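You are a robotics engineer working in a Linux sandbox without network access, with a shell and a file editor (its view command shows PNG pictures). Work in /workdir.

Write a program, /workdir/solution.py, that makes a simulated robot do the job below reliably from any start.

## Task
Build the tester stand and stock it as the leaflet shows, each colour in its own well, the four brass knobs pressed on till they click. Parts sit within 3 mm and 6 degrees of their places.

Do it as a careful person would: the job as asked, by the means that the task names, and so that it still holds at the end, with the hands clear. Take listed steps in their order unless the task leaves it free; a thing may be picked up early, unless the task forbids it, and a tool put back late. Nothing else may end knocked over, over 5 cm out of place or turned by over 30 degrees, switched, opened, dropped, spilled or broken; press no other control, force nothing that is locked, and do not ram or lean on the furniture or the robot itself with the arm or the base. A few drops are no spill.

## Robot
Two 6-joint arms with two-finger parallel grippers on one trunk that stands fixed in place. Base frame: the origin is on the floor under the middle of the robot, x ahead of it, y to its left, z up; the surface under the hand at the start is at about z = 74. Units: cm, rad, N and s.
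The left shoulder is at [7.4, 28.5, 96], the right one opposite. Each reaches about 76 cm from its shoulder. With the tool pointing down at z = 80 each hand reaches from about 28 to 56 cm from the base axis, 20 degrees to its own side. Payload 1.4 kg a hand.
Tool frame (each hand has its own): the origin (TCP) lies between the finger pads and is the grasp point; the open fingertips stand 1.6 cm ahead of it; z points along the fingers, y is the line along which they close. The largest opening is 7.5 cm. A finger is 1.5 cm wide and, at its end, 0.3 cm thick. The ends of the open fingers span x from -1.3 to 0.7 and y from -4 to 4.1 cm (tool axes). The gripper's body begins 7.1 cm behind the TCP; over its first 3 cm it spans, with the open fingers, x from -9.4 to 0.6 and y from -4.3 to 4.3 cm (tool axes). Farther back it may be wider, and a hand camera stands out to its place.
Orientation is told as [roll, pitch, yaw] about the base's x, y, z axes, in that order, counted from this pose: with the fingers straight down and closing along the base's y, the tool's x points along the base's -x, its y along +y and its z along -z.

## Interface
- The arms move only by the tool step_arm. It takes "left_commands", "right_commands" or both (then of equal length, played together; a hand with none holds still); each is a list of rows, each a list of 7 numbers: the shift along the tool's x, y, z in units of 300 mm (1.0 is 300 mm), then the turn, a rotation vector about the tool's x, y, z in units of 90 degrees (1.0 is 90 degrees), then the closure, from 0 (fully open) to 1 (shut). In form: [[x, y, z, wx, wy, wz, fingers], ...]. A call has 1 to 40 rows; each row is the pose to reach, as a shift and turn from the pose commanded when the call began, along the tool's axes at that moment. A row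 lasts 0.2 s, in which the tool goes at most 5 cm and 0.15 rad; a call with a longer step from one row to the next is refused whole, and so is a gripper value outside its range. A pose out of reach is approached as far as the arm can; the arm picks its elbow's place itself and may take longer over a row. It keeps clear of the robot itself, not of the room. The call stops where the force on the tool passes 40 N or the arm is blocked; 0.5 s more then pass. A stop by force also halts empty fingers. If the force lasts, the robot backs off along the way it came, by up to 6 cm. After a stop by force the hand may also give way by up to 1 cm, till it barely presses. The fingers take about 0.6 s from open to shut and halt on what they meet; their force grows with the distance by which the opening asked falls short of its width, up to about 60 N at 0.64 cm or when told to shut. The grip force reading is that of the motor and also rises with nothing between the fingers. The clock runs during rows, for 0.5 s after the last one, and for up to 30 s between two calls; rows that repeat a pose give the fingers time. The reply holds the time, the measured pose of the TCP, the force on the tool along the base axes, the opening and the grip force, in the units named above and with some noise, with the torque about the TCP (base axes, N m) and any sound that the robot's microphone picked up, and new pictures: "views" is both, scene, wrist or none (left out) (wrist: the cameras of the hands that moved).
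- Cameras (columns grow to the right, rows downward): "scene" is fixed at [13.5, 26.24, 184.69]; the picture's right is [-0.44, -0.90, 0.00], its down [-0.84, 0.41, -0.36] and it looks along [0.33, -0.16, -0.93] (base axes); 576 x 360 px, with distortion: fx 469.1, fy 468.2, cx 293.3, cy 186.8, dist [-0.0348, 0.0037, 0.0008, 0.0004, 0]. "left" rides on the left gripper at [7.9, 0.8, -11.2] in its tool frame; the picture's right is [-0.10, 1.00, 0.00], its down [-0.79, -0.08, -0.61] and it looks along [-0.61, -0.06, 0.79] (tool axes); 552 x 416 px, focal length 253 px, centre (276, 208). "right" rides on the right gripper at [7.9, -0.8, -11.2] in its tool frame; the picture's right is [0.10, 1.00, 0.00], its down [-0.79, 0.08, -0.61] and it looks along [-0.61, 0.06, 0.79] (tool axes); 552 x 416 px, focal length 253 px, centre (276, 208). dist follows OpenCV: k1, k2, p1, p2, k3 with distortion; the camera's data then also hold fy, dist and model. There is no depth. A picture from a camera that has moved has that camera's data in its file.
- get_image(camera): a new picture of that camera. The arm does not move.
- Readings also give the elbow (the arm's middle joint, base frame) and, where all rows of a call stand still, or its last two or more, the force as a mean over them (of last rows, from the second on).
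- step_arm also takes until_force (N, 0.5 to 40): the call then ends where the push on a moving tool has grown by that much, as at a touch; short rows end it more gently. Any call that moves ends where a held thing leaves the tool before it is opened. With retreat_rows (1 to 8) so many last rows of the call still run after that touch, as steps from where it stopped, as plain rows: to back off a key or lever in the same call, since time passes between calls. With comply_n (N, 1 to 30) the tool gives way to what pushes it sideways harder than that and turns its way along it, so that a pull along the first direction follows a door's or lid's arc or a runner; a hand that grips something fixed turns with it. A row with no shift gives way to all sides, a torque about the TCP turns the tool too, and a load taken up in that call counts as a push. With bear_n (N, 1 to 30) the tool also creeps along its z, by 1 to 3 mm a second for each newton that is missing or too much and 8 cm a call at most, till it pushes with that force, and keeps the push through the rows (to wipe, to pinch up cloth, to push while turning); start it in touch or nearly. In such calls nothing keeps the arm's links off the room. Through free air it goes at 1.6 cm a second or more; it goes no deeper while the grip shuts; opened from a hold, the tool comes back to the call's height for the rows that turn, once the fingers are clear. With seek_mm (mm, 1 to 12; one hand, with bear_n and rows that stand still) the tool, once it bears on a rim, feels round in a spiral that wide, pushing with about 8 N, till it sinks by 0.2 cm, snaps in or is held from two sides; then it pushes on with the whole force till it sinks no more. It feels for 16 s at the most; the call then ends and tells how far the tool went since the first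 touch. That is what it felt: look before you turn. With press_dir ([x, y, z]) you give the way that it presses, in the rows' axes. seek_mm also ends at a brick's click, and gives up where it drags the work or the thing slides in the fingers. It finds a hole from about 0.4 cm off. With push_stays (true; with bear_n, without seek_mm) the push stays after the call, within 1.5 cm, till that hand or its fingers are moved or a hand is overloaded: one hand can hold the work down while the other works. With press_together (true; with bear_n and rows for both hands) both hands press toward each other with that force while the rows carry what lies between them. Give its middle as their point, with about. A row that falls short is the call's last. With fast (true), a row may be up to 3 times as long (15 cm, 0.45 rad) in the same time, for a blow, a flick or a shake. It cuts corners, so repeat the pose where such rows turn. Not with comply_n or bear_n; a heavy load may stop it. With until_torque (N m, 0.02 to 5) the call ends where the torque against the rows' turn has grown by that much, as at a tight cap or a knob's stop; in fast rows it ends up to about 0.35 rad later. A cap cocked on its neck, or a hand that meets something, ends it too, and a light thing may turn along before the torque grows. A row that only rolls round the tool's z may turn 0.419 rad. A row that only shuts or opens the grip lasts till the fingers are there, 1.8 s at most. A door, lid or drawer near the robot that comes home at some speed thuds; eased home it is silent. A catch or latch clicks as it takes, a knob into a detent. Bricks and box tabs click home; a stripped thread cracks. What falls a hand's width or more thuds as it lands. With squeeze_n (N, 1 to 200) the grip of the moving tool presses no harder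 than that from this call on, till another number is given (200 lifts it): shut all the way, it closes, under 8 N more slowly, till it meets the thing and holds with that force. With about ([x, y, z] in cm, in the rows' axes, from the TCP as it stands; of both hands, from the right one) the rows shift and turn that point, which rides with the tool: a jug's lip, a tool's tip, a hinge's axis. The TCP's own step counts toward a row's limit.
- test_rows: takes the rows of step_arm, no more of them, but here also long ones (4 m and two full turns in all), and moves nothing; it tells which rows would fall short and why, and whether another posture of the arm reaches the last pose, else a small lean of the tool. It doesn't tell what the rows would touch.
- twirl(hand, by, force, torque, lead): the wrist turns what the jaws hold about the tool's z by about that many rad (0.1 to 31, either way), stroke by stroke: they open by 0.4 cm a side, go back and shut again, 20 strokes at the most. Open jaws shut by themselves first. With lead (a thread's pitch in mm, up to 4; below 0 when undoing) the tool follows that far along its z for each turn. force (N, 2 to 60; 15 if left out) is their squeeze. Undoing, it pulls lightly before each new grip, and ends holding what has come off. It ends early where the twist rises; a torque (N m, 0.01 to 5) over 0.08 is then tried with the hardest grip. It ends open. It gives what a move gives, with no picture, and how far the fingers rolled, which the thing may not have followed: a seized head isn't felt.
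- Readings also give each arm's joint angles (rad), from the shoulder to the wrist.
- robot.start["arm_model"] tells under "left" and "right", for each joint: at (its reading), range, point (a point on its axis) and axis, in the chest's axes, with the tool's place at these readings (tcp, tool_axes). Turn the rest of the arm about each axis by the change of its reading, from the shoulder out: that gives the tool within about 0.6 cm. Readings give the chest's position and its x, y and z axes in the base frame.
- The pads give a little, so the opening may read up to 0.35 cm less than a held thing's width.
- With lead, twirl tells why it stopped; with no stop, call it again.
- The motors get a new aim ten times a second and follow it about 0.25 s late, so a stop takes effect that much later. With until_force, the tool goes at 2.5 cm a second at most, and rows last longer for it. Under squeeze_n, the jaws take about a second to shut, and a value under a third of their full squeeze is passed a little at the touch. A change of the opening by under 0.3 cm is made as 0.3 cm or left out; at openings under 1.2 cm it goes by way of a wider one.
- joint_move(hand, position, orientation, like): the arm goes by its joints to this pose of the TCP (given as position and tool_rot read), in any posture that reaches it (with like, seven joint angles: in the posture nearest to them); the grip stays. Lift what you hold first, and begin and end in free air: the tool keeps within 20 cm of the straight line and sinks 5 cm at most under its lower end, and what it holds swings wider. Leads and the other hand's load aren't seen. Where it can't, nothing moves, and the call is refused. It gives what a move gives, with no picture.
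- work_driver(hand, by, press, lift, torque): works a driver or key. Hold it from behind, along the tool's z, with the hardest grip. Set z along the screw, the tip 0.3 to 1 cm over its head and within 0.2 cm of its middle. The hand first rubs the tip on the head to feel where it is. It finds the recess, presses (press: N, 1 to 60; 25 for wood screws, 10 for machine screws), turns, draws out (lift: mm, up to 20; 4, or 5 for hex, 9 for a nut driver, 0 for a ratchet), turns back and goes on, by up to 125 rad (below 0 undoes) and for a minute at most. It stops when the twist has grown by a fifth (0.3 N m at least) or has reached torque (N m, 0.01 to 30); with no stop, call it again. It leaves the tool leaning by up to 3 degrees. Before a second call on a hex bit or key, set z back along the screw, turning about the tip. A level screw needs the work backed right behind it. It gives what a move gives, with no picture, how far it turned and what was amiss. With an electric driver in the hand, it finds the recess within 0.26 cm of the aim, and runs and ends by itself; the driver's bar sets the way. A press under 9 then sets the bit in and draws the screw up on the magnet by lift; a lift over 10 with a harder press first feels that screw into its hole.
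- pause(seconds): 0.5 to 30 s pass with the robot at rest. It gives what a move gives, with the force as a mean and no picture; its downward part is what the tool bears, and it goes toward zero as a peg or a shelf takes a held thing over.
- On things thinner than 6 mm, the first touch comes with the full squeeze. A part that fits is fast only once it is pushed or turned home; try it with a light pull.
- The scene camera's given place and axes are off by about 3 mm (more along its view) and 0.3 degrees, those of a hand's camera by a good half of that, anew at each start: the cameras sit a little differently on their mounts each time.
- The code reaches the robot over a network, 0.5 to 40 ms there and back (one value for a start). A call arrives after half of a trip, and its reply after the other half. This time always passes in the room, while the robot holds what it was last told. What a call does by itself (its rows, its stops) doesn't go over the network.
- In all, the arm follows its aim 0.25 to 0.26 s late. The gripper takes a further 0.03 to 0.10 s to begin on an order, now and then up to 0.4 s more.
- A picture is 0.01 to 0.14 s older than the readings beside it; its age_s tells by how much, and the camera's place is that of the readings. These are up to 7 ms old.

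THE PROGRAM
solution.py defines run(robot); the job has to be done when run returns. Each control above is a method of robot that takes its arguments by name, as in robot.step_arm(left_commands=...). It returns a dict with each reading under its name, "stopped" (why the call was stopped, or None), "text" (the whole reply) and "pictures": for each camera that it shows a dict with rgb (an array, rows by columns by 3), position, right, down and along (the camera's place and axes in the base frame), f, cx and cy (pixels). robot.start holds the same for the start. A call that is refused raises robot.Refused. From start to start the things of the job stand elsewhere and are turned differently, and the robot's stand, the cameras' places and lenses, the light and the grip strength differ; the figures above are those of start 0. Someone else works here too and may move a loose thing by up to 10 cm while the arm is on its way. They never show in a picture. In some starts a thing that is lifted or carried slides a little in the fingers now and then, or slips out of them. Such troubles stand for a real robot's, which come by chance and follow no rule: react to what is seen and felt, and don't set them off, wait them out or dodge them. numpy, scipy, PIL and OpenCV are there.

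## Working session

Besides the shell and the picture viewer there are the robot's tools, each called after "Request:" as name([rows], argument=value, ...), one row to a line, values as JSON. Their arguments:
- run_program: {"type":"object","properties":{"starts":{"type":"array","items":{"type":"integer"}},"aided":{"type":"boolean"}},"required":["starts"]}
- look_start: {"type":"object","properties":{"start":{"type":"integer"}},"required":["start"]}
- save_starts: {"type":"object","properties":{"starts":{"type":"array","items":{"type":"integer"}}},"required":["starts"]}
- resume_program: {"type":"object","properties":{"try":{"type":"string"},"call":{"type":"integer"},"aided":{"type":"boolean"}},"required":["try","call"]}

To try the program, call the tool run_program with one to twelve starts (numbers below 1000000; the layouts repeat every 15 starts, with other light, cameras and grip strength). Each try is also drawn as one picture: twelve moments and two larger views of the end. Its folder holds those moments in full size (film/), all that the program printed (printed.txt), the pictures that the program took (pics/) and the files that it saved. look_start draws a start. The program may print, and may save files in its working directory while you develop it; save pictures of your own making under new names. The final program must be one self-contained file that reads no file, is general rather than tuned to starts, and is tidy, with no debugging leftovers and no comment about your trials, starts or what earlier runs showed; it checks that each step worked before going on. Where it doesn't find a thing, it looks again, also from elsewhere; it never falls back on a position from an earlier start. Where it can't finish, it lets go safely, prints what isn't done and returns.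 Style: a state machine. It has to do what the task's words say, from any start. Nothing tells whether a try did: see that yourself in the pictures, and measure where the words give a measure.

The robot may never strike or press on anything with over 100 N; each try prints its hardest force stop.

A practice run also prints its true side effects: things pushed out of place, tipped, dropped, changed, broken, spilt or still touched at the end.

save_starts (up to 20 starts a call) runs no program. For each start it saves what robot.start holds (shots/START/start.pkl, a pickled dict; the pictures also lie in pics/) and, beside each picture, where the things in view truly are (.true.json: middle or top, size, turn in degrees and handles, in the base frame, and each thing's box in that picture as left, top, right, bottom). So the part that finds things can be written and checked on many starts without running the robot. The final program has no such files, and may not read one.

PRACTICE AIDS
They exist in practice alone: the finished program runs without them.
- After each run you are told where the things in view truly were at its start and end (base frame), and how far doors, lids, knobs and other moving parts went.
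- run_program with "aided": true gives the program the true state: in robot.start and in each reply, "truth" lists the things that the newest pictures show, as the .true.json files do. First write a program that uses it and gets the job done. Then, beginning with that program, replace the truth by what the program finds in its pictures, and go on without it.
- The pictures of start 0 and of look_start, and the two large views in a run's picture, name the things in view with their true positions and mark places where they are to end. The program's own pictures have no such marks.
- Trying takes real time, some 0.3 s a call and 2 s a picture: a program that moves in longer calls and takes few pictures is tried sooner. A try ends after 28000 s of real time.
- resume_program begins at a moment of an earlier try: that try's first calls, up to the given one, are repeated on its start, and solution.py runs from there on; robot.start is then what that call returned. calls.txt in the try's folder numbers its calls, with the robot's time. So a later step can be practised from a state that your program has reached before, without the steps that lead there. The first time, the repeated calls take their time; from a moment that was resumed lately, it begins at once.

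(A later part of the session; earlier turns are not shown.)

```bash
cd /workdir && cat src/30_shapes.py src/32_parts.py src/35_belief.py
```

```text
# ---------------------------------------------------------------- shapes of the things

def line(a, b, step=0.5):
    """Samples along a straight edge: rows of point and direction."""
    a, b = np.array(a, float), np.array(b, float)
    length = norm(b - a)
    trim = min(0.2, length / 3)
    at = np.linspace(trim, length - trim, max(2, int(length / step)))
    along = (b - a) / length
    return np.hstack([a + at[:, None] * along, np.tile(along, (len(at), 1))])


def outline(corners, step=0.5):
    return np.vstack([line(a, b, step) for a, b in zip(corners, corners[1:] + corners[:1])])


def oblong(x, y, z, half_x, half_y, step=0.5):
    return outline([(x + i * half_x, y + j * half_y, z) for i, j in ((-1, -1), (1, -1), (1, 1), (-1, 1))], step)


def ring(x, y, z, radius, count=20):
    a = np.arange(count) * 2 * np.pi / count
    return np.c_[x + radius * np.cos(a), y + radius * np.sin(a), z + 0 * a, -np.sin(a), np.cos(a), 0 * a]


def block(half_x, half_y, top, bottom=0.0, step=0.5):
    uprights = [line((x, y, bottom), (x, y, top), step) for x in (-half_x, half_x) for y in (-half_y, half_y)]
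    return np.vstack([oblong(0, 0, z, half_x, half_y, step) for z in (bottom, top)] + uprights)


class Shape:
    """Edges to look for, and solids that hide and obstruct, about the middle of a thing's underside.

    boxes: (x0, y0, z0, x1, y1, z1). rods: upright cylinders (x, y, radius, z0, z1).
    flanks: stretches of rod (the same five numbers) whose two sides show as edges. glass: rods that hide nothing.
    spots: for each colour, points that show it. crisp: the least share of its edges that a picture of it shows.
    """

    def __init__(self, edges=(), boxes=(), rods=(), flanks=(), glass=(), spots=None, crisp=0.75):
        self.edges = np.vstack(edges) if len(edges) else np.zeros((0, 6))
        self.boxes = np.array(boxes, float).reshape(-1, 6)
        self.rods = np.array(rods, float).reshape(-1, 5)
        self.flanks = np.array(flanks, float).reshape(-1, 5)
        self.all_rods = np.vstack([self.rods, np.reshape(glass, (-1, 5))])
        self.spots, self.crisp = spots or {}, crisp
        around = [(x - r, y - r, z0, x + r, y + r, z1) for x, y, r, z0, z1 in self.all_rods]
        corners = np.vstack([self.boxes, np.reshape(around, (-1, 6))]).reshape(-1, 3)
        self.low, self.high = corners.min(0), corners.max(0)
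        self.middle = (self.low + self.high) / 2

    def edges_from(self, eye):
        found = [self.edges]
        for x, y, radius, z0, z1 in self.flanks:
            to_eye = eye[:2] - (x, y)
            turn = np.arccos(min(1.0, radius / norm(to_eye)))
            for a in np.arctan2(to_eye[1], to_eye[0]) + np.array([turn, -turn]):
                px, py = x + radius * np.cos(a), y + radius * np.sin(a)
                found.append(line((px, py, z0 - 0.1), (px, py, z1 + 0.1), 0.15))
        return np.vstack(found)

    def hides(self, points, eye, inset=0.06):
        ray = points - eye
        ray[np.abs(ray) < 1e-9] = 1e-9
        hidden = np.zeros(len(points), bool)
        for box in self.boxes:
            a, b = (box[:3] + inset - eye) / ray, (box[3:] - inset - eye) / ray
            enter, leave = np.minimum(a, b).max(1), np.maximum(a, b).min(1)
            hidden |= (enter < leave) & (enter < 1) & (leave > 0)
        for x, y, radius, z0, z1 in self.rods:
            start = eye[:2] - (x, y)
            a, b = (ray[:, :2] ** 2).sum(1), ray[:, :2] @ start
            root = np.sqrt(np.maximum(b * b - a * (start @ start - (radius - inset) ** 2), 0))
            low, high = (z0 + inset - eye[2]) / ray[:, 2], (z1 - inset - eye[2]) / ray[:, 2]
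            enter = np.maximum((-b - root) / a, np.minimum(low, high))
            leave = np.minimum((-b + root) / a, np.maximum(low, high))
            hidden |= (enter < leave) & (enter < 1) & (leave > 0)
        return hidden

    def distance(self, points):
        """How far each point is from the solids; below zero inside."""
        least = np.full(len(points), np.inf)
        for box in self.boxes:
            gap = np.maximum(box[:3] - points, points - box[3:])
            least = np.minimum(least, norm(np.maximum(gap, 0), axis=1) + np.minimum(gap.max(1), 0))
        for x, y, radius, z0, z1 in self.all_rods:
            gap = np.c_[norm(points[:, :2] - (x, y), axis=1) - radius, np.maximum(z0 - points[:, 2], points[:, 2] - z1)]
            least = np.minimum(least, norm(np.maximum(gap, 0), axis=1) + np.minimum(gap.max(1), 0))
        return least


def slab(half_x, half_y, height):
    return -half_x, -half_y, 0, half_x, half_y, height



def wells(x, ys, z, radius, count=20):
    return [ring(x, y, z - 0.04, radius, count) for y in ys]


def lattice(xs, ys, zs):
    return np.column_stack(grid(xs, ys, zs))


def stepped_panel():
    profile = [(-5.5, 0), (5.5, 0), (5.5, HIGH_STEP), (-0.1, HIGH_STEP), (-0.1, LOW_STEP), (-5.5, LOW_STEP)]
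    edges = [outline([(x, y, z) for x, z in profile]) for y in (-0.6, 0.6)]
    edges += [line((x, -0.6, z), (x, 0.6, z), 0.3) for x, z in profile]
    edges += [ring(x, 0, z, 0.29, 10) for x, z in PINS]
    return Shape(edges, [slab(5.5, 0.6, LOW_STEP), (-0.1, -0.6, 0, 5.5, 0.6, HIGH_STEP)],
                 [(x, 0, 0.3, z, z + PIN) for x, z in PINS], [(x, 0, 0.29, z + 0.1, z + PIN - 0.3) for x, z in PINS],
                 spots={"shaded walnut": np.vstack([lattice((-4, -1), 0, 3), lattice((1, 4), 0, 7.5)])})


def tester_bottle(colour):
    rings = ((8.2, 0.845, 16), (6.33, 0.845, 16), (3.81, 1.535, 24), (1.98, 1.535, 24), (0.98, 1.28, 20))
    return Shape([ring(0, 0, *r) for r in rings], rods=[(0, 0, 0.85, 5.5, 8.2), (0, 0, 1.3, 1.0, 5.3), (0, 0, 1.54, 1.98, 3.81)],
                 flanks=[(0, 0, 0.845, 6.5, 8.0), (0, 0, 1.28, 4.0, 4.9), (0, 0, 1.535, 2.1, 3.7)],
                 glass=[(0, 0, 1.54, 0, 5.9)], spots={colour: lattice(0, (-0.4, 0.4), (3.9, 6.0, 7.0, 8.0))}, crisp=0.55)


def printed_leaflet():
    rules = [line((0, -20.1, z), (0, 20.1, z), 1.5) for z in (9.45, 18.25, 27.0)]
    sheet = outline([(0, -21.05, 0), (0, 21.05, 0), (0, 21.05, 30.1), (0, -21.05, 30.1)], 1.0)
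    plan = outline([(0, -7.4, 1.15), (0, -17.85, 1.15), (0, -17.85, 8.0), (0, -7.4, 8.0)], 0.3)
    return Shape([sheet, plan] + rules, [(0, -21.05, 0, 0.3, 21.05, 30.1)],
                 spots={"print": lattice(0, (-8.2, -11.4, -13.8, -16.2), (1.6, 3.2))})


BASE_TOP, SHELF_TOP, RACK_TOP, TRAY_TOP = 2.4, 1.4, 2.0, 1.8
SLOT_X, SIDE_YS, WELL_YS = 3.0, (12.5, -12.5), (7.0, 0.0, -7.0)
FRONT_ROW_X, JAR_Y, HOLDER_YS = -6.6, 9.0, (2.0, -2.0, -6.0, -10.0)
LOW_STEP, HIGH_STEP, PIN = 4.6, 9.0, 2.2
PINS = ((-2.85, LOW_STEP), (2.25, HIGH_STEP))
UPPER_HOLE_X, UPPER_WELL_X, BOARD_SLOT_X = -0.5, -0.72, 1.9
POCKET_YS, TRAY_YS = (-11.55, -6.05), (6.75, 2.25, -2.25, -6.75)
PANEL_DEPTH, BOARD_DEPTH, WELL_DEPTH, JAR_DEPTH, PEG = 1.5, 1.0, 0.7, 0.8, 1.2
PLAN_DOTS = [(0, y, z) for z in (6.35, 4.6) for y in (-10.15, -12.6, -15.08)]
BLANK_PAPER = (0, -6.3, 5.5)

BASE = Shape([block(9.8, 15.0, BASE_TOP, 0.3)] + wells(FRONT_ROW_X, [JAR_Y], BASE_TOP, 2.19, 24)
             + [oblong(SLOT_X, y, BASE_TOP - 0.03, 5.57, 0.67) for y in SIDE_YS]
             + wells(FRONT_ROW_X, HOLDER_YS, BASE_TOP, 0.31, 8), [slab(9.8, 15.0, BASE_TOP)],
             spots={"walnut": lattice((-8.8, -3.5, 3, 8.8), (-14, -7, 0, 7, 14), BASE_TOP)})
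PANEL = stepped_panel()
SHELF_SPOTS = {"maple": lattice((-1.6, 0.8), (-13.5, -10, -3.5, 3.5, 10, 13.5), SHELF_TOP)}
PLAIN_SHELF = Shape([block(2.5, 14.5, SHELF_TOP)] + wells(0, SIDE_YS, SHELF_TOP, 0.35, 10) + wells(0, WELL_YS, SHELF_TOP, 1.63),
                    [slab(2.5, 14.5, SHELF_TOP)], spots=SHELF_SPOTS)
SLOTTED_SHELF = Shape([block(2.8, 14.5, SHELF_TOP), oblong(BOARD_SLOT_X, 0, SHELF_TOP - 0.03, 0.25, 8.08)]
                      + wells(UPPER_HOLE_X, SIDE_YS, SHELF_TOP, 0.35, 10) + wells(UPPER_WELL_X, WELL_YS, SHELF_TOP, 1.63),
                      [slab(2.8, 14.5, SHELF_TOP)], spots=SHELF_SPOTS)
BOARD = Shape([block(0.2, 8.0, 12.5)], [slab(0.2, 8.0, 12.5)], spots={"maroon": lattice(-0.2, (-7, -2.5, 2.5, 7), (2.6, 5, 7, 11.8))})
RACK = Shape([block(6.3, 13.25, RACK_TOP)] + [oblong(0, y, RACK_TOP - 0.03, 5.6, 0.7) for y in POCKET_YS],
             [slab(6.3, 13.25, RACK_TOP)], spots={"grey": lattice(-5, (-2, 3, 8, 12), RACK_TOP)}, crisp=0.7)
TRAY = Shape([block(4.2, 9.0, TRAY_TOP)], [slab(4.2, 9.0, TRAY_TOP)],
             spots={"grey": lattice((-3.4, 0.5), (-8.3, -4.5, 0, 4.5, 8.3), TRAY_TOP)}, crisp=0.68)
KNOB = Shape([ring(0, 0, 0, 0.675, 16), ring(0, 0, 1.74, 0.59, 16)], rods=[(0, 0, 0.68, 0, 1.75)],
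             flanks=[(0, 0, 0.675, 0.1, 1.0), (0, 0, 0.66, 1.3, 1.6)], spots={"brass": lattice(0, 0, (0.5, 1.2))})
HOLDER = Shape([ring(0, 0, PEG, 0.59, 16), ring(0, 0, 3.4, 0.59, 16)] + [line((0, y, 3.8), (0, y, 8.4), 0.3) for y in (-0.36, 0.36)],
               [(-0.07, -0.35, 3.4, 0.07, 0.35, 8.4)], [(0, 0, 0.6, PEG, 3.4), (0, 0, 0.28, 0, PEG)],
               [(0, 0, 0.59, PEG + 0.1, 3.3), (0, 0, 0.27, 0.3, PEG - 0.1)], spots={"grey": lattice(0, 0, (1.8, 2.8))})
JAR = Shape([ring(0, 0, z, r, 24) for z, r in ((4.95, 2.04), (3.7, 2.07), (2.9, 2.1), (1.66, 2.1), (0.1, 2.05))],
            rods=[(0, 0, 2.08, 0, 5.0)], flanks=[(0, 0, 2.06, 0.4, 1.6), (0, 0, 2.07, 4.0, 4.7)],
            spots={"lid": lattice((-1, 1), (-1, 1), 4.95), "coffee": lattice(-1.9, (-0.8, 0, 0.8), (0.9, 3.3)),
                   "label": lattice(-1.95, (-0.8, 0, 0.8), 2.3)}, crisp=0.65)
LEAFLET = printed_leaflet()
EASEL = Shape(boxes=[(0.5, -21, 0, 15.0, 21, 0.5)], crisp=0.7)


# ---------------------------------------------------------------- what is known, and how well

class Belief:
    """One Kalman filter over the errors in the poses of arms, cameras and things.

    Each member has a slot in the error vector, tells how its pose (a twist in its own axes)
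    depends on that vector, and takes corrections.
    """

    def __init__(self):
        self.members, self.covariance = [], np.zeros((0, 0))

    def join(self, member, covariance):
        self.members.append(member)
        self.covariance = block_diag(self.covariance, covariance)
        return slice(len(self.covariance) - len(covariance), len(self.covariance))

    def spread(self, H):
        return H @ self.covariance @ H.T

    def learn(self, H, prior, x, posterior):
        """Takes in that H times the errors, once spread as prior, has been narrowed to x and posterior."""
        gain = np.linalg.solve(prior, H @ self.covariance).T
        self.covariance -= gain @ (prior - posterior) @ gain.T
        self.covariance = (self.covariance + self.covariance.T) / 2
        for member in self.members:
            member.correct(gain[member.slot] @ x)

    def measure(self, H, x, deviation):
        self.learn(H, self.spread(H) + deviation ** 2 * np.eye(len(x)), x, 0)

    def loosen(self, slot, covariance, kept=1.0):
        self.covariance[slot] *= kept
        self.covariance[:, slot] *= kept
        self.covariance[slot, slot] += covariance

    def redefine(self, slot, H):
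        F = np.eye(len(self.covariance))
        F[slot] = H
        self.covariance = F @ self.covariance @ F.T


class Thing:
    """Something whose place is kept relative to what carries it: another thing, an arm, or the table (None)."""

    def __init__(self, belief, name, shape=None, grip=None):
        self.belief, self.name, self.shape, self.grip = belief, name, shape, grip
        self.place = self.carrier = self.seat = self.home = None
        self.slot = belief.join(self, spreads(0, 0))

    @property
    def root(self):
        return self.carrier.root if isinstance(self.carrier, Thing) else self

    @property
    def known(self):
        return self.root.place is not None

    @property
    def pose(self):
        return self.place if self.carrier is None else self.carrier.pose @ self.place

    def sensitivity(self):
        if self.carrier is None:
            H = np.zeros((6, len(self.belief.covariance)))
        else:
            H = adjoint(inv(self.place)) @ self.carrier.sensitivity()
        H[:, self.slot] += np.eye(6)
        return H

    def sensitivity_from(self, other):
        """The same for the pose as seen from another member."""
        return self.sensitivity() - adjoint(inv(self.pose) @ other.pose) @ other.sensitivity()

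    def correct(self, change):
        if self.place is not None:
            self.place = self.place @ twist(change)

    def loosen(self, covariance):
        self.belief.loosen(self.slot, covariance)

    def put(self, carrier, place, covariance):
        self.carrier, self.place = carrier, place
        self.belief.loosen(self.slot, covariance, kept=0.0)
        return self

    def hand_over(self, carrier):
        self.belief.redefine(self.slot, self.sensitivity_from(carrier))
        self.carrier, self.place = carrier, inv(carrier.pose) @ self.pose

    def pinched_by(self, arm, hold):
        """Hands the thing to an arm whose fingers have centred it and squared it up; hold is the tool's pose as meant."""
        self.hand_over(arm)
        to_own = adjoint(inv(self.place) @ frame(p=PINCH))
        self.loosen(to_own @ spreads((0.06, 0.3, 0.06), (2, 0.6, 2)) @ to_own.T)
        if self.grip.round:
            points = [(0, 0, apply(hold, PINCH)[2] + z) for z in (-1, 1)]
        else:
            points = apply(hold, PINCH + np.array([(-1, 0, -1), (1, 0, -1), (0, 0, 1)]))
        across = self.place[1, :3]
        H = np.c_[np.tile(across, (len(points), 1)), np.cross(points, across)] @ self.sensitivity_from(arm)
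        self.belief.measure(H, -apply(self.place, points)[:, 1], 0.015)


class Limb:
    """An arm's true pose from its readings.

    Each joint is off by a constant and the whole arm by a shift, which about cancel for a hand over the middle of the table.
    The tool is also off by a twist that changes as the arm moves.
    """

    OFFSETS = np.array([0.012, 0.012, 0.035, 0.038, 0.024, 0.06])
    FLEX, JITTER = spreads(0.17, 0.42), spreads(0.04, 0.12)

    def __init__(self, belief, side):
        self.belief, self.side, self.q, self.width = belief, side, None, None
        self.offsets, self.mount, self.flex = np.zeros(6), np.zeros(3), np.zeros(6)
        middle = np.array([40, MIRROR[side] * 29, 94])
        causes = block_diag(np.diag(self.OFFSETS), 0.28 * np.eye(3))
        causes[6:, :6] = -jacobian(side, inverse(side, tool_pose(middle)), middle)[:3] * self.OFFSETS
        self.slot = belief.join(self, block_diag(causes @ causes.T, self.FLEX))
        self.camera = Thing(belief, "camera").put(self, nominal_mount(side), spreads(0.13, 0.2))

    def pose_at(self, q):
        return frame(p=self.mount) @ forward(self.side, q + self.offsets) @ twist(self.flex)

    def joints_for(self, pose):
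        return inverse(self.side, frame(p=-self.mount) @ pose @ inv(twist(self.flex))) - self.offsets

    def jacobian(self, q, point):
        return jacobian(self.side, q + self.offsets, point - self.mount)

    @property
    def pose(self):
        return self.pose_at(self.q)

    def sensitivity(self):
        pose, H = self.pose, np.zeros((6, len(self.belief.covariance)))
        to_own = block_diag(pose[:3, :3].T, pose[:3, :3].T)
        H[:, self.slot] = np.hstack([to_own @ self.jacobian(self.q, pose[:3, 3]), to_own[:, :3], np.eye(6)])
        return H

    def correct(self, change):
        self.offsets, self.mount, self.flex = self.offsets + change[:6], self.mount + change[6:9], self.flex + change[9:]

    def read(self, reply):
        angles = Rotation.from_euler("xyz", reply[f"{self.side}_tool_rot"])
        q = inverse(self.side, frame(angles.as_matrix() @ TOOL_DOWN, reply[f"{self.side}_position"]))
        moved = 0.0 if self.q is None else norm(q - self.q)
        kept = np.exp(-moved / 0.9)
        noise = (1 - kept ** 2) * self.FLEX + min(0.1 + moved / 0.01, 1) * self.JITTER
        self.belief.loosen(slice(self.slot.start + 9, self.slot.stop), noise, kept)
        self.q, self.flex, self.width = q, kept * self.flex, reply[f"{self.side}_width"]
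```

```bash
cd /workdir && cat src/40_vision.py src/50_plan.py
```

```text
# ---------------------------------------------------------------- pictures

CAMERA_PLACE = np.array([7.9, 0.8, -11.2])
CAMERA_AXES = np.array([[-0.096, 0.9954, 0.001], [-0.786, -0.076, -0.6135], [-0.6107, -0.059, 0.7897]])
FINGER = np.array([(0.65, 0.0, 1.3), (0.65, 0.3, 1.3), (-0.7, 0.0, 1.5), (-0.7, 0.3, 1.5), (0.65, 0.7, -1.6), (-3.1, 0.0, -1.6),
                   (0.65, 2.4, -5.2), (-5.2, 0.0, -3.9), (0.65, 2.4, -7.1), (0.65, 0.0, -7.1), (-5.2, 0.0, -7.1)])
COLOURS = {"walnut": (0.62, 0.44, 0.33), "shaded walnut": (0.4, 0.28, 0.2), "maple": (1.1, 0.93, 0.7), "maroon": (0.34, 0.15, 0.15),
           "grey": (0.56, 0.58, 0.6), "brass": (0.6, 0.46, 0.17), "coffee": (0.25, 0.19, 0.16), "print": (0.45, 0.35, 0.31),
           "lid": (0.65, 0.6, 0.59), "label": (0.6, 0.53, 0.38),
           "green": (0.33, 0.68, 0.32), "orange": (1.1, 0.66, 0.37), "blue": (0.26, 0.41, 0.85),
           "pink": (1.02, 0.63, 0.78), "purple": (0.6, 0.38, 0.85), "red": (0.78, 0.26, 0.24)}


def nominal_mount(side):
    m = MIRROR[side]
    axes = CAMERA_AXES * [1, m, 1] * np.array([m, 1, 1])[:, None]
    return frame(Rotation.from_matrix(axes.T).as_matrix(), CAMERA_PLACE * [1, m, 1])


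def chroma(rgb):
    return rgb / (np.sum(rgb, -1, keepdims=True) + 1e-6)


def likeness(rgb, name):
    """How much white-balanced colours look like the named one, from 0 to 1."""
    wanted = np.array(COLOURS[name])
    leeway = 0.02 + 0.25 * norm(chroma(wanted) - 1 / 3)
    lightness = np.log((rgb.sum(-1) + 0.03) / wanted.sum()) / (0.15 + 4 * leeway)
    return np.exp(-0.5 * ((chroma(rgb) - chroma(wanted)) ** 2).sum(-1) / leeway ** 2 - 0.5 * lightness ** 2)


class Picture:
    """A hand camera's picture. It is of use until that arm moves."""

    def __init__(self, data, limb, white=None):
        rgb = np.asarray(data["rgb"], np.float32)
        self.camera, self.focal = limb.camera, data["f"]
        self.centre = np.array([data["cx"] - 0.5, data["cy"] - 0.5])
        self.size = np.array(rgb.shape[1::-1])
        self.white = np.percentile(rgb[:self.size[1] // 2:4, ::4], 90, axis=(0, 1)).astype(np.float32) if white is None else white
        self.colour, self.colour_maps = rgb / self.white, {}
        self.smooth = cv2.GaussianBlur(self.colour ** 0.8, (0, 0), 0.6)
        self.blocked = np.zeros(rgb.shape[:2], np.uint8)
        self.block_fingers(limb, 4)
        self.block_out(limb, [(0.7, y, z) for y in (-6.5, 6.5) for z in (-6.7, -11.0)], 4)

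    def pixels(self, in_camera):
        return in_camera[..., :2] / np.maximum(in_camera[..., 2:], 0.5) * self.focal + self.centre

    def index(self, pixels):
        whole = np.clip(pixels.round().astype(int), 0, self.size - 1)
        return whole[..., 1], whole[..., 0]

    def block_out(self, limb, in_tool, margin):
        points = apply(inv(self.camera.pose) @ limb.pose, in_tool)
        if points[:, 2].min() > 0.5:
            hull = cv2.convexHull(np.clip(self.pixels(points), -5000, 5000).round().astype(np.int32))
            cv2.fillConvexPoly(self.blocked, hull, 1)
            cv2.polylines(self.blocked, [hull], True, 1, 2 * margin + 1)

    def block_spheres(self, centres, radii):
        for point, radius in zip(apply(inv(self.camera.pose), centres), radii):
            if point[2] > radius + 1:
                cv2.circle(self.blocked, self.pixels(point).round().astype(int).tolist(), int(self.focal * radius / point[2]), 1, -1)

    def block_fingers(self, limb, margin):
        for sign in (1, -1):
            finger = (FINGER + [0, limb.width / 2, 0]) * [1, sign, 1]
            for part in (finger[:6], finger[4:]):
                self.block_out(limb, part, margin)

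    def shows(self, pixels):
        return ((pixels > 3) & (pixels < self.size - 4)).all(-1) & (self.blocked[self.index(pixels)] == 0)

    @cached_property
    def response(self):
        """For eight directions, the strength of the best edge across it within three pixels."""
        gx, gy = (cv2.Sobel(self.smooth, cv2.CV_32F, *order) / 8 for order in ((1, 0), (0, 1)))
        xx, xy, yy = (gx * gx).sum(2), (gx * gy).sum(2), (gy * gy).sum(2)
        strength = np.minimum(np.sqrt(xx + yy) / 0.08, 1) * (self.blocked == 0)
        direction = np.arctan2(2 * xy, xx - yy)
        disc = cv2.getStructuringElement(cv2.MORPH_ELLIPSE, (7, 7))
        maps = [strength * np.maximum(np.cos(direction - k * np.pi / 4), 0) ** 2 for k in range(8)]
        return np.array([cv2.GaussianBlur(cv2.dilate(m, disc), (0, 0), 1.5) for m in maps])

    def colour_scores(self, colour, in_camera):
        if colour not in self.colour_maps:
            scores = np.where(self.blocked, 0, cv2.blur(likeness(self.colour, colour), (3, 3)) - 0.2)
            scores[[0, -1]] = scores[:, [0, -1]] = 0
            self.colour_maps[colour] = scores
        return self.colour_maps[colour][self.index(self.pixels(in_camera))]

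    def project(self, T, edges):
        """Edge samples under one pose in the camera's axes, or a stack of poses: points, pixels and normals."""
        points = apply(T, edges[:, :3])
        pixels = self.pixels(points)
        along = self.pixels(apply(T, edges[:, :3] + 0.01 * edges[:, 3:])) - pixels
        along /= norm(along, axis=-1, keepdims=True) + 1e-12
        return points, pixels, along[..., ::-1] * (-1, 1)

    def edge_scores(self, poses, edges):
        _, pixels, normals = self.project(poses, edges)
        bins = np.round(np.arctan2(normals[..., 1], normals[..., 0]) * 8 / np.pi).astype(int) % 8
        return np.where(self.shows(pixels), self.response[(bins, *self.index(pixels))] - 0.3, 0).mean(-1), pixels

    def nearest_edges(self, pixels, normals, reach):
        """Along each normal, the offset of the likeliest edge within reach pixels, and how clear it is (0 to 1)."""
        offsets = np.arange(-reach - 1.5, reach + 1.6, 0.5)
        tangents = normals[:, ::-1] * (1, -1)
        profile = 0
        for aside in (-1, 0, 1):
            at = (pixels[:, None] + offsets[:, None] * normals[:, None] + aside * tangents[:, None]).astype(np.float32)
            profile = profile + cv2.remap(self.smooth, at[..., 0], at[..., 1], cv2.INTER_LINEAR, borderMode=cv2.BORDER_REPLICATE) / 3
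        slope = norm(profile[:, 2:] - profile[:, :-2], axis=2)
        before, here, after, offsets = slope[:, :-2], slope[:, 1:-1], slope[:, 2:], offsets[2:-2]
        merit = np.sqrt(here) * ((here >= before) & (here >= after)) * np.exp(-0.5 * (offsets / reach) ** 2)
        best = np.arange(len(pixels)), merit.argmax(1)
        fine = 0.25 * (before[best] - after[best]) / np.minimum(before[best] - 2 * here[best] + after[best], -1e-9)
        clarity = np.clip((here[best] - 0.015) / 0.06, 0, 1) * (merit[best] > 0)
        return offsets[best[1]] + np.clip(fine, -0.5, 0.5), clarity


def distinct_best(scores, pixels, apart, keep):
    chosen = []
    for i in np.argsort(-scores)[:300]:
        if all(np.abs(pixels[i] - pixels[k]).mean() > apart for k in chosen):
            chosen.append(i)
        if len(chosen) == keep:
            break
    return chosen


class Fit:
    """Matches the edges of things that move as one to a picture.

    The unknown is a twist of the first thing as the camera sees it; the belief, and any slack, hold it to zero.
    """

    INDEPENDENT = 20

    def __init__(self, picture, group, others=(), slack=0):
        self.picture, self.thing, self.slack = picture, group[0], slack
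        back = inv(self.thing.pose)
        self.group = [(t, back @ t.pose) for t in group]
        self.solids = self.group + [(t, back @ t.pose) for t in others if t not in group]
        self.guess = inv(back @ picture.camera.pose)
        self.H = self.thing.sensitivity_from(picture.camera)
        self.prior = self.thing.belief.spread(self.H) + spreads(0.015, 0.05) + slack
        self.x = np.zeros(6)
        self.edges = self.visible_edges()
        points, pixels, _ = picture.project(self.guess, self.edges)
        self.count = int((picture.shows(pixels) & (points[:, 2] > 1)).sum())
        self.share = self.surprise = 0

    @property
    def relative(self):
        return self.guess @ twist(self.x)

    def unhidden(self, points, solids):
        eye, clear = inv(self.relative)[:3, 3], np.ones(len(points), bool)
        for thing, T in solids:
            back = inv(T)
            clear &= ~thing.shape.hides(apply(back, points), apply(back, eye))
        return clear

    def visible_edges(self):
        eye, edges = inv(self.relative)[:3, 3], []
        for thing, T in self.group:
            own = thing.shape.edges_from(apply(inv(T), eye))
            edges.append(np.hstack([apply(T, own[:, :3]), own[:, 3:] @ T[:3, :3].T]))
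        edges = np.vstack(edges)
        return edges[self.unhidden(edges[:, :3], self.solids)]

    def refine(self, x, reaches):
        """The twist that puts the edges on those nearby, with the rows, misses and weights of that match."""
        picture, information = self.picture, np.linalg.inv(self.prior)
        for reach in reaches:
            points, pixels, normals = picture.project(self.guess @ twist(x), self.edges)
            seen = picture.shows(pixels) & (points[:, 2] > 1)
            if seen.sum() < 6:
                return x, np.zeros((0, 6)), np.zeros(0), np.zeros(0), np.zeros(0)
            own, normals = self.edges[seen, :3], normals[seen]
            offsets, clarity = picture.nearest_edges(pixels[seen], normals, reach)
            targets = pixels[seen] + offsets[:, None] * normals
            for _ in range(4):
                T = self.guess @ twist(x)
                points = apply(T, own)
                misses = ((targets - picture.pixels(points)) * normals).sum(1)
                pull = np.c_[normals, -(normals * points[:, :2]).sum(1) / points[:, 2]] * picture.focal / points[:, 2:]
                J = np.c_[pull @ self.guess[:3, :3], np.cross(own, pull @ T[:3, :3])]
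                weights = clarity / (1 + (misses / (0.25 * reach)) ** 2) / (0.4 * reach) ** 2
                step = np.linalg.solve(J.T @ (J * weights[:, None]) + information, J.T @ (weights * misses) - information @ x)
                x, misses = x + step, misses - J @ step
        return x, J, misses, weights, clarity

    def starts(self):
        """The guess and, if the edges may be far from it, the best of many random twists."""
        def poses_at(xs):
            return self.guess @ frame(Rotation.from_rotvec(xs[:, 3:]).as_matrix(), xs[:, :3])

        edges = self.edges[self.picture.shows(self.picture.project(self.guess, self.edges)[1])]
        edges = edges[::max(1, len(edges) // 70)]
        draws = np.random.default_rng(0).multivariate_normal(np.zeros(6), self.prior, 2400, method="eigh")
        scatter = np.median(norm(self.picture.pixels(apply(poses_at(draws[:30]), edges[:, :3])).std(0), axis=1))
        if scatter < 1.5:
            return [np.zeros(6)], (4, 2.5)
        xs = 1.3 * draws[:int(25 * scatter ** 2)]
        if scatter > 6:
            best = xs[distinct_best(*self.picture.edge_scores(poses_at(xs), edges), 4, 8)]
            xs = (best[:, None] + 0.3 * draws[:200]).reshape(-1, 6)
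        return [np.zeros(6)] + list(xs[distinct_best(*self.picture.edge_scores(poses_at(xs), edges), 2.5, 5)]), (6, 4, 2.5)

    def run(self):
        if self.count < 8:
            return self
        information, best = np.linalg.inv(self.prior), -np.inf
        starts, reaches = self.starts()
        for x in starts:
            x, _, misses, _, clarity = self.refine(x, reaches)
            merit = (clarity * np.exp(-0.5 * (misses / 0.6) ** 2) - 0.25).sum() - 0.5 * x @ information @ x
            if merit > best:
                best, self.x = merit, x
        self.edges = self.visible_edges()
        self.x, J, misses, weights, clarity = self.refine(self.x, (2.5, 1.5, 1.5))
        self.count = len(misses)
        self.share = ((np.abs(misses) < 0.8) & (clarity > 0.1)).sum() / max(self.count, 1)
        weights = weights * min(1, self.INDEPENDENT / max(self.count, 1))
        self.weight, self.pull = J.T @ (J * weights[:, None]), J.T @ (weights * (misses + J @ self.x))
        estimate = np.linalg.solve(self.weight + information, self.pull)
        self.surprise = np.sqrt(estimate @ information @ estimate)
        return self

    def tint(self):
        """How well the colours agree where the things should show them; None if none is in sight."""
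        agreement = []
        for thing, T in self.group:
            for colour, points in thing.shape.spots.items():
                points = apply(T, points)
                pixels = self.picture.pixels(apply(self.relative, points))
                seen = self.picture.shows(pixels) & self.unhidden(points, [s for s in self.solids if s[0] is not thing])
                agreement += list(likeness(self.picture.colour[self.picture.index(pixels[seen])], colour))
        return np.mean(agreement) if agreement else None

    def accept(self, slack=0):
        self.thing.loosen(self.slack + slack)
        posterior = np.linalg.inv(self.weight + np.linalg.inv(self.prior + slack))
        self.thing.belief.learn(self.H, self.prior + slack, posterior @ self.pull, posterior)


def likely_places(picture, group, places, keep=4):
    """Of many places for the group's first thing, those where colours and edges agree best with the picture."""
    back, to_camera = inv(group[0].pose), inv(picture.camera.pose)
    middles = apply(to_camera, places[:, :3, 3] + 2 * UP)
    pixels = picture.pixels(middles)
    places = places[(middles[:, 2] > 3) & ((pixels > -60) & (pixels < picture.size + 60)).all(1)]
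    if len(places) == 0:
        return []
    tints = np.hstack([picture.colour_scores(colour, apply(to_camera @ places, apply(back @ thing.pose, points)))
                       for thing in group for colour, points in thing.shape.spots.items()]).mean(1)
    order = np.argsort(-tints)[:2500]
    places, tints = places[order], tints[order]
    group[0].place = places[0]
    edges = Fit(picture, group).edges
    scores, pixels = picture.edge_scores(to_camera @ places, edges[::max(1, len(edges) // 80)])
    return places[distinct_best(scores + tints, pixels, 6, keep)]


# ---------------------------------------------------------------- room for the hand

PINCH = np.array([0.0, 0.0, 0.7])
LINK_RADIUS, STAND_OFF = 4.2, 4.5


def finger_spheres():
    """Along the three ridges of a finger whose inner face is y = 0: rows of centre and radius."""
    z = np.array([1.35, 1.0, 0.6, 0.2, -0.3, -0.9, -1.6, -2.3, -3.0, -3.8, -4.6, -5.4, -6.2])
    radius = np.interp(-z, (-1.35, 1.6, 6.2), (0.15, 0.25, 0.4))
    thick = np.interp(-z, (-1.35, 1.6, 5.2), (0.3, 0.7, 2.4))
    far = np.interp(-z, (-1.5, 1.6, 3.8, 6.2), (-0.7, -3.1, -5.0, -9.2))
    ridges = [(0.65 - radius, thick - radius), (far + radius, radius), ((0.65 + far) / 2, 0.75 * thick - radius)]
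    return np.vstack([np.c_[x, y, z, radius] for x, y in ridges])


FINGER_SPHERES = finger_spheres()
BODY_SPHERES = np.vstack([np.c_[lattice(np.linspace(-8.5, -0.3, 4), np.linspace(-3.5, 3.5, 4), -8.1), np.ones(16)],
                          [(-4.4, 0, -12, 4.4), (-4.4, 0, -16.6, 4.2), (8.9, 0, -12.3, 2.6), (5.2, 0, -13, 1.5), (2, 0, -13, 1.5)]])


def hand_spheres(width):
    finger = FINGER_SPHERES + (0, width / 2, 0, 0)
    return np.vstack([finger, finger * (1, -1, 1, 1), BODY_SPHERES])


def link_spheres(side, q):
    """Centres along the forearm and the wrist's link."""
    points = linkage(side, q)[1]
    share = np.array([0.0, 0.25, 0.5, 0.75, 1.0])[:, None]
    return points[..., 2:3, :] * (1 - share) + points[..., 3:4, :] * share


def clearance(centres, radii, things, cap=3.0):
    """For each row of spheres, the least gap to the things, up to cap."""
    gaps = np.full(centres.shape[:2], float(cap))
    low, high = (centres - radii[:, None]).min((0, 1)) - cap, (centres + radii[:, None]).max((0, 1)) + cap
    for thing in things:
        shape, pose = thing.shape, thing.pose
        middle, size = apply(pose, shape.middle), norm(shape.high - shape.low) / 2
        if (middle + size < low).any() or (middle - size > high).any():
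            continue
        own = apply(inv(pose), centres)
        near = np.maximum(shape.low - own, own - shape.high).max(-1) - radii < gaps
        if near.any():
            gaps[near] = np.minimum(gaps[near], shape.distance(own[near]) - np.broadcast_to(radii, near.shape)[near])
    return gaps.min(1)


def sweep(arm, start, end):
    """Roughly how far the hand goes between two sets of joints."""
    ends = apply(arm.pose_at(np.array([start, end])), [(0, 0, 0), (9, 0, -12), (-9, 0, -7)])
    return max(norm(ends[1] - ends[0], axis=1).max(), 22 * np.abs(end - start).max())


def route(arm, goal, things):
    """Stops on a way to the goal that soon gains room from the things at both ends and keeps it in between."""
    def samples(start, end):
        return np.linspace(start, end, int(sweep(arm, start, end) / 1.5) + 2)

    def side_steps(q):
        pose = arm.pose_at(q)
        back = (SHOULDER[arm.side] - pose[:3, 3]) * (1, 1, 0)
        moves = [up * UP + away * back / norm(back) for up in (0, 3, 7, 12, 18) for away in (0, 4, 9, 16)]
        stops = arm.joints_for(frame(p=np.array(moves)) @ pose)
        return [q] + [stop for stop in stops[1:] if joint_room(stop) > 0]

    def shortfall(path):
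        tips = arm.pose_at(path)[:, :3, 3]
        wanted = np.minimum(first + 0.25 * norm(tips - tips[0], axis=1), last + 0.25 * norm(tips - tips[-1], axis=1))
        return (np.minimum(wanted, 2.8) - arm.clearance(path, things, other_at=[arm.other.q])).max()

    first, last = arm.clearance(np.array([arm.q, goal]), things, other_at=[arm.other.q]) - 0.1
    leaving, arriving = side_steps(arm.q), side_steps(goal)
    ways = [(sweep(arm, arm.q, a) + sweep(arm, a, b) + sweep(arm, b, goal) + 3 * bool(i) + 3 * bool(k), i, k)
            for i, a in enumerate(leaving) for k, b in enumerate(arriving)]
    best, least = None, np.inf
    for _, i, k in sorted(ways)[:150]:
        stops = [arm.q] + leaving[i:i + bool(i)] + arriving[k:k + bool(k)] + [goal]
        short = shortfall(np.vstack([samples(a, b) for a, b in zip(stops, stops[1:])]))
        if short < least - 0.1:
            best, least = stops, short
        if least < 0.1:
            break
    if least > 1.5:
        raise Trouble(f"no clear way for the {arm.side} arm")
    return best


def viewpoint(arm, points, yaw, slope, distance, things, other_at=()):
    """Joints from which the camera sees the points, as nearly as may be from the given bearing, slope and distance.

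    They keep clear of the other arm, also at the joints that it is yet to take.
    """
    middle = points.mean(0)
    turn, tilt, scale = grid(np.arange(-60, 61, 12), (-20, -10, 0, 10, 20), (0.85, 1, 1.2, 1.45))
    poses = tool_pose(np.zeros(3), yaw + rad(turn), rad(66 - slope - tilt))
    in_tool = apply(arm.camera.place, np.outer(scale * distance, (0, -0.24, 0.97)))
    poses[:, :3, 3] = middle - (poses[:, :3, :3] @ in_tool[:, :, None])[..., 0]
    q = arm.joints_for(poses)
    costs = (turn / 25) ** 2 + (tilt / 15) ** 2 + (np.log(scale) / 0.2) ** 2 + 0.5 * q[:, 4] ** 2
    usable = np.flatnonzero(joint_room(q) > 0.1)
    others = [arm.other.q, *other_at]
    theirs, sizes = arm.other.spheres(others[-1], arm.other.width, False)
    best, least = None, np.inf
    for i in usable[np.argsort(costs[usable])]:
        if costs[i] > least:
            break
        if arm.clearance(q[i:i + 1], things, cap=4, other_at=others)[0] < 3.5:
            continue
        eye = (poses[i] @ arm.camera.place)[:3, 3]
        rays = np.linspace(points, eye, 16)[1:]
        hidden = (norm(rays[:, :, None] - theirs[sizes > 0.9], axis=-1) < sizes[sizes > 0.9] + 0.5).any((0, 2))
        for thing in things:
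            hidden |= thing.shape.hides(apply(inv(thing.pose), points), apply(inv(thing.pose), eye))
        if costs[i] + 8 * hidden.mean() < least:
            best, least = q[i], costs[i] + 8 * hidden.mean()
    return best


def way_out(T):
    """The direction in which an open hand leaves a grasp: between straight up and back along the fingers."""
    way = UP - T[..., :3, 2]
    return way / norm(way, axis=-1, keepdims=True)


def backed(T, distance):
    return frame(p=distance * way_out(T)) @ T


class Grip:
    """The ways to hold one kind of thing: pinch points and tool angles in the thing's axes."""

    def __init__(self, size, opening, squeeze, weight, points, yaws, pitches, balance=None, round_thing=False):
        self.size, self.opening, self.squeeze, self.weight, self.round = size, opening, squeeze, weight, round_thing
        self.spins = frame(rot_z(rad(np.arange(-180, 180, 7.5) if round_thing else np.zeros(1))))
        index, yaw, pitch = grid(range(len(points)), yaws, pitches)
        at = np.array(points, float)[index.astype(int)]
        self.poses = tool_pose(at, rad(yaw), rad(pitch)) @ frame(p=-PINCH)
        lever = 0 if balance is None else norm(at[:, :2] - balance, axis=1)
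        self.costs = ((pitch - 15) / 40) ** 2 + (lever / 3.5) ** 2


def awkwardness(arm, poses, lift, width, things=None):
    """A cost for working at each tool pose: rising by lift from it and backing away with the fingers open."""
    stages = [shift(z=lift) @ poses, backed(poses, STAND_OFF)] + ([] if things is None else [shift(z=0.4) @ poses, backed(poses, 2.0)])
    joints = [arm.joints_for(T) for T in stages]
    room = np.min([joint_room(q) for q in joints], 0)
    costs = 3 * np.maximum(1 - room / 0.3, 0) ** 2 + 0.5 * joints[0][..., 4] ** 2 + 0.1 * joints[0][..., 5] ** 2
    costs[room < 0.03] = np.inf
    usable = np.isfinite(costs)
    if things is not None and usable.any():
        gap = np.min([arm.clearance(q[usable], things, width, load=False, cap=1.2) for q in joints], 0)
        costs[usable] += np.where(gap > 0.05, 6 * np.maximum(1 - gap / 0.8, 0) ** 2, np.inf)
    return costs


class Grasp:
    """An arm's best way to hold a thing at several sites, each the thing's pose, how far it is lifted and what is around."""

    def __init__(self, arm, thing, sites):
        grip, total, spins = thing.grip, thing.grip.costs.copy(), []
        for pose, lift, things in sites:
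            live = np.isfinite(total)
            costs = np.full((len(total), len(grip.spins)), np.inf)
            costs[live] = awkwardness(arm, (pose @ grip.spins)[None] @ grip.poses[live, None], lift, grip.opening, things)
            total += costs.min(1)
            spins.append(costs.argmin(1))
        best = total.argmin()
        self.arm, self.thing, self.cost = arm, thing, total[best]
        self.holds = [grip.spins[spin[best]] @ grip.poses[best] for spin in spins]


def best_grasp(arms, thing, sites):
    return min((Grasp(arm, thing, sites) for arm in arms), key=lambda grasp: grasp.cost)


PANEL_GRIP = Grip(1.2, 2.6, 45, 0.6, [(x, 0, z) for x in (1.2, 2.2, 3.4) for z in (6.5, 7.6)] + [(x, 0, 3.2) for x in (-4, -2.5, -1)],
                  0, range(5, 75, 5), balance=(0.9, 0))
SHELF_PITCHES = list(range(-35, 50, 5))
PLAIN_GRIP = Grip(5.0, 6.8, 50, 1.2, lattice(0, (-2, 0, 2, 4), 1.3), (-90, 90), SHELF_PITCHES, balance=(0, 0))
SLOTTED_GRIP = Grip(5.6, 7.4, 50, 1.3, lattice(0, (-2, 0, 2, 4), 1.3), (-90, 90), SHELF_PITCHES, balance=(0, 0))
BOARD_GRIP = Grip(0.4, 2.6, 60, 0.5, lattice(0, (0, 2, 3.5, 5, 6.3), (10.5, 9)), -90, range(10, 90, 5), balance=(0, 0))
KNOB_GRIP = Grip(1.36, 3.0, 45, 0.1, [(0, 0, 1.3)], 0, range(10, 60, 5), round_thing=True)
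HOLDER_GRIP = Grip(1.2, 2.6, 25, 0.1, [(0, 0, 2.6)], range(-60, 61, 10), range(10, 60, 5))
TESTER_GRIP = Grip(1.7, 3.8, 30, 0.5, [(0, 0, 7.3)], 0, range(10, 65, 5), round_thing=True)
JAR_GRIP = Grip(4.15, 6.2, 30, 0.7, [(0, 0, 3.4)], 0, range(10, 60, 5), round_thing=True)
BASE_GRIP = Grip(3.95, 5.4, 60, 0, [(FRONT_ROW_X, 13.05, BASE_TOP + 0.4)], 0, range(5, 55, 5))
RACK_GRIP = Grip(4.1, 5.2, 60, 0, lattice((-4.0, -2.0), np.mean(POCKET_YS), RACK_TOP + 0.1), 0, range(10, 58, 3))
```

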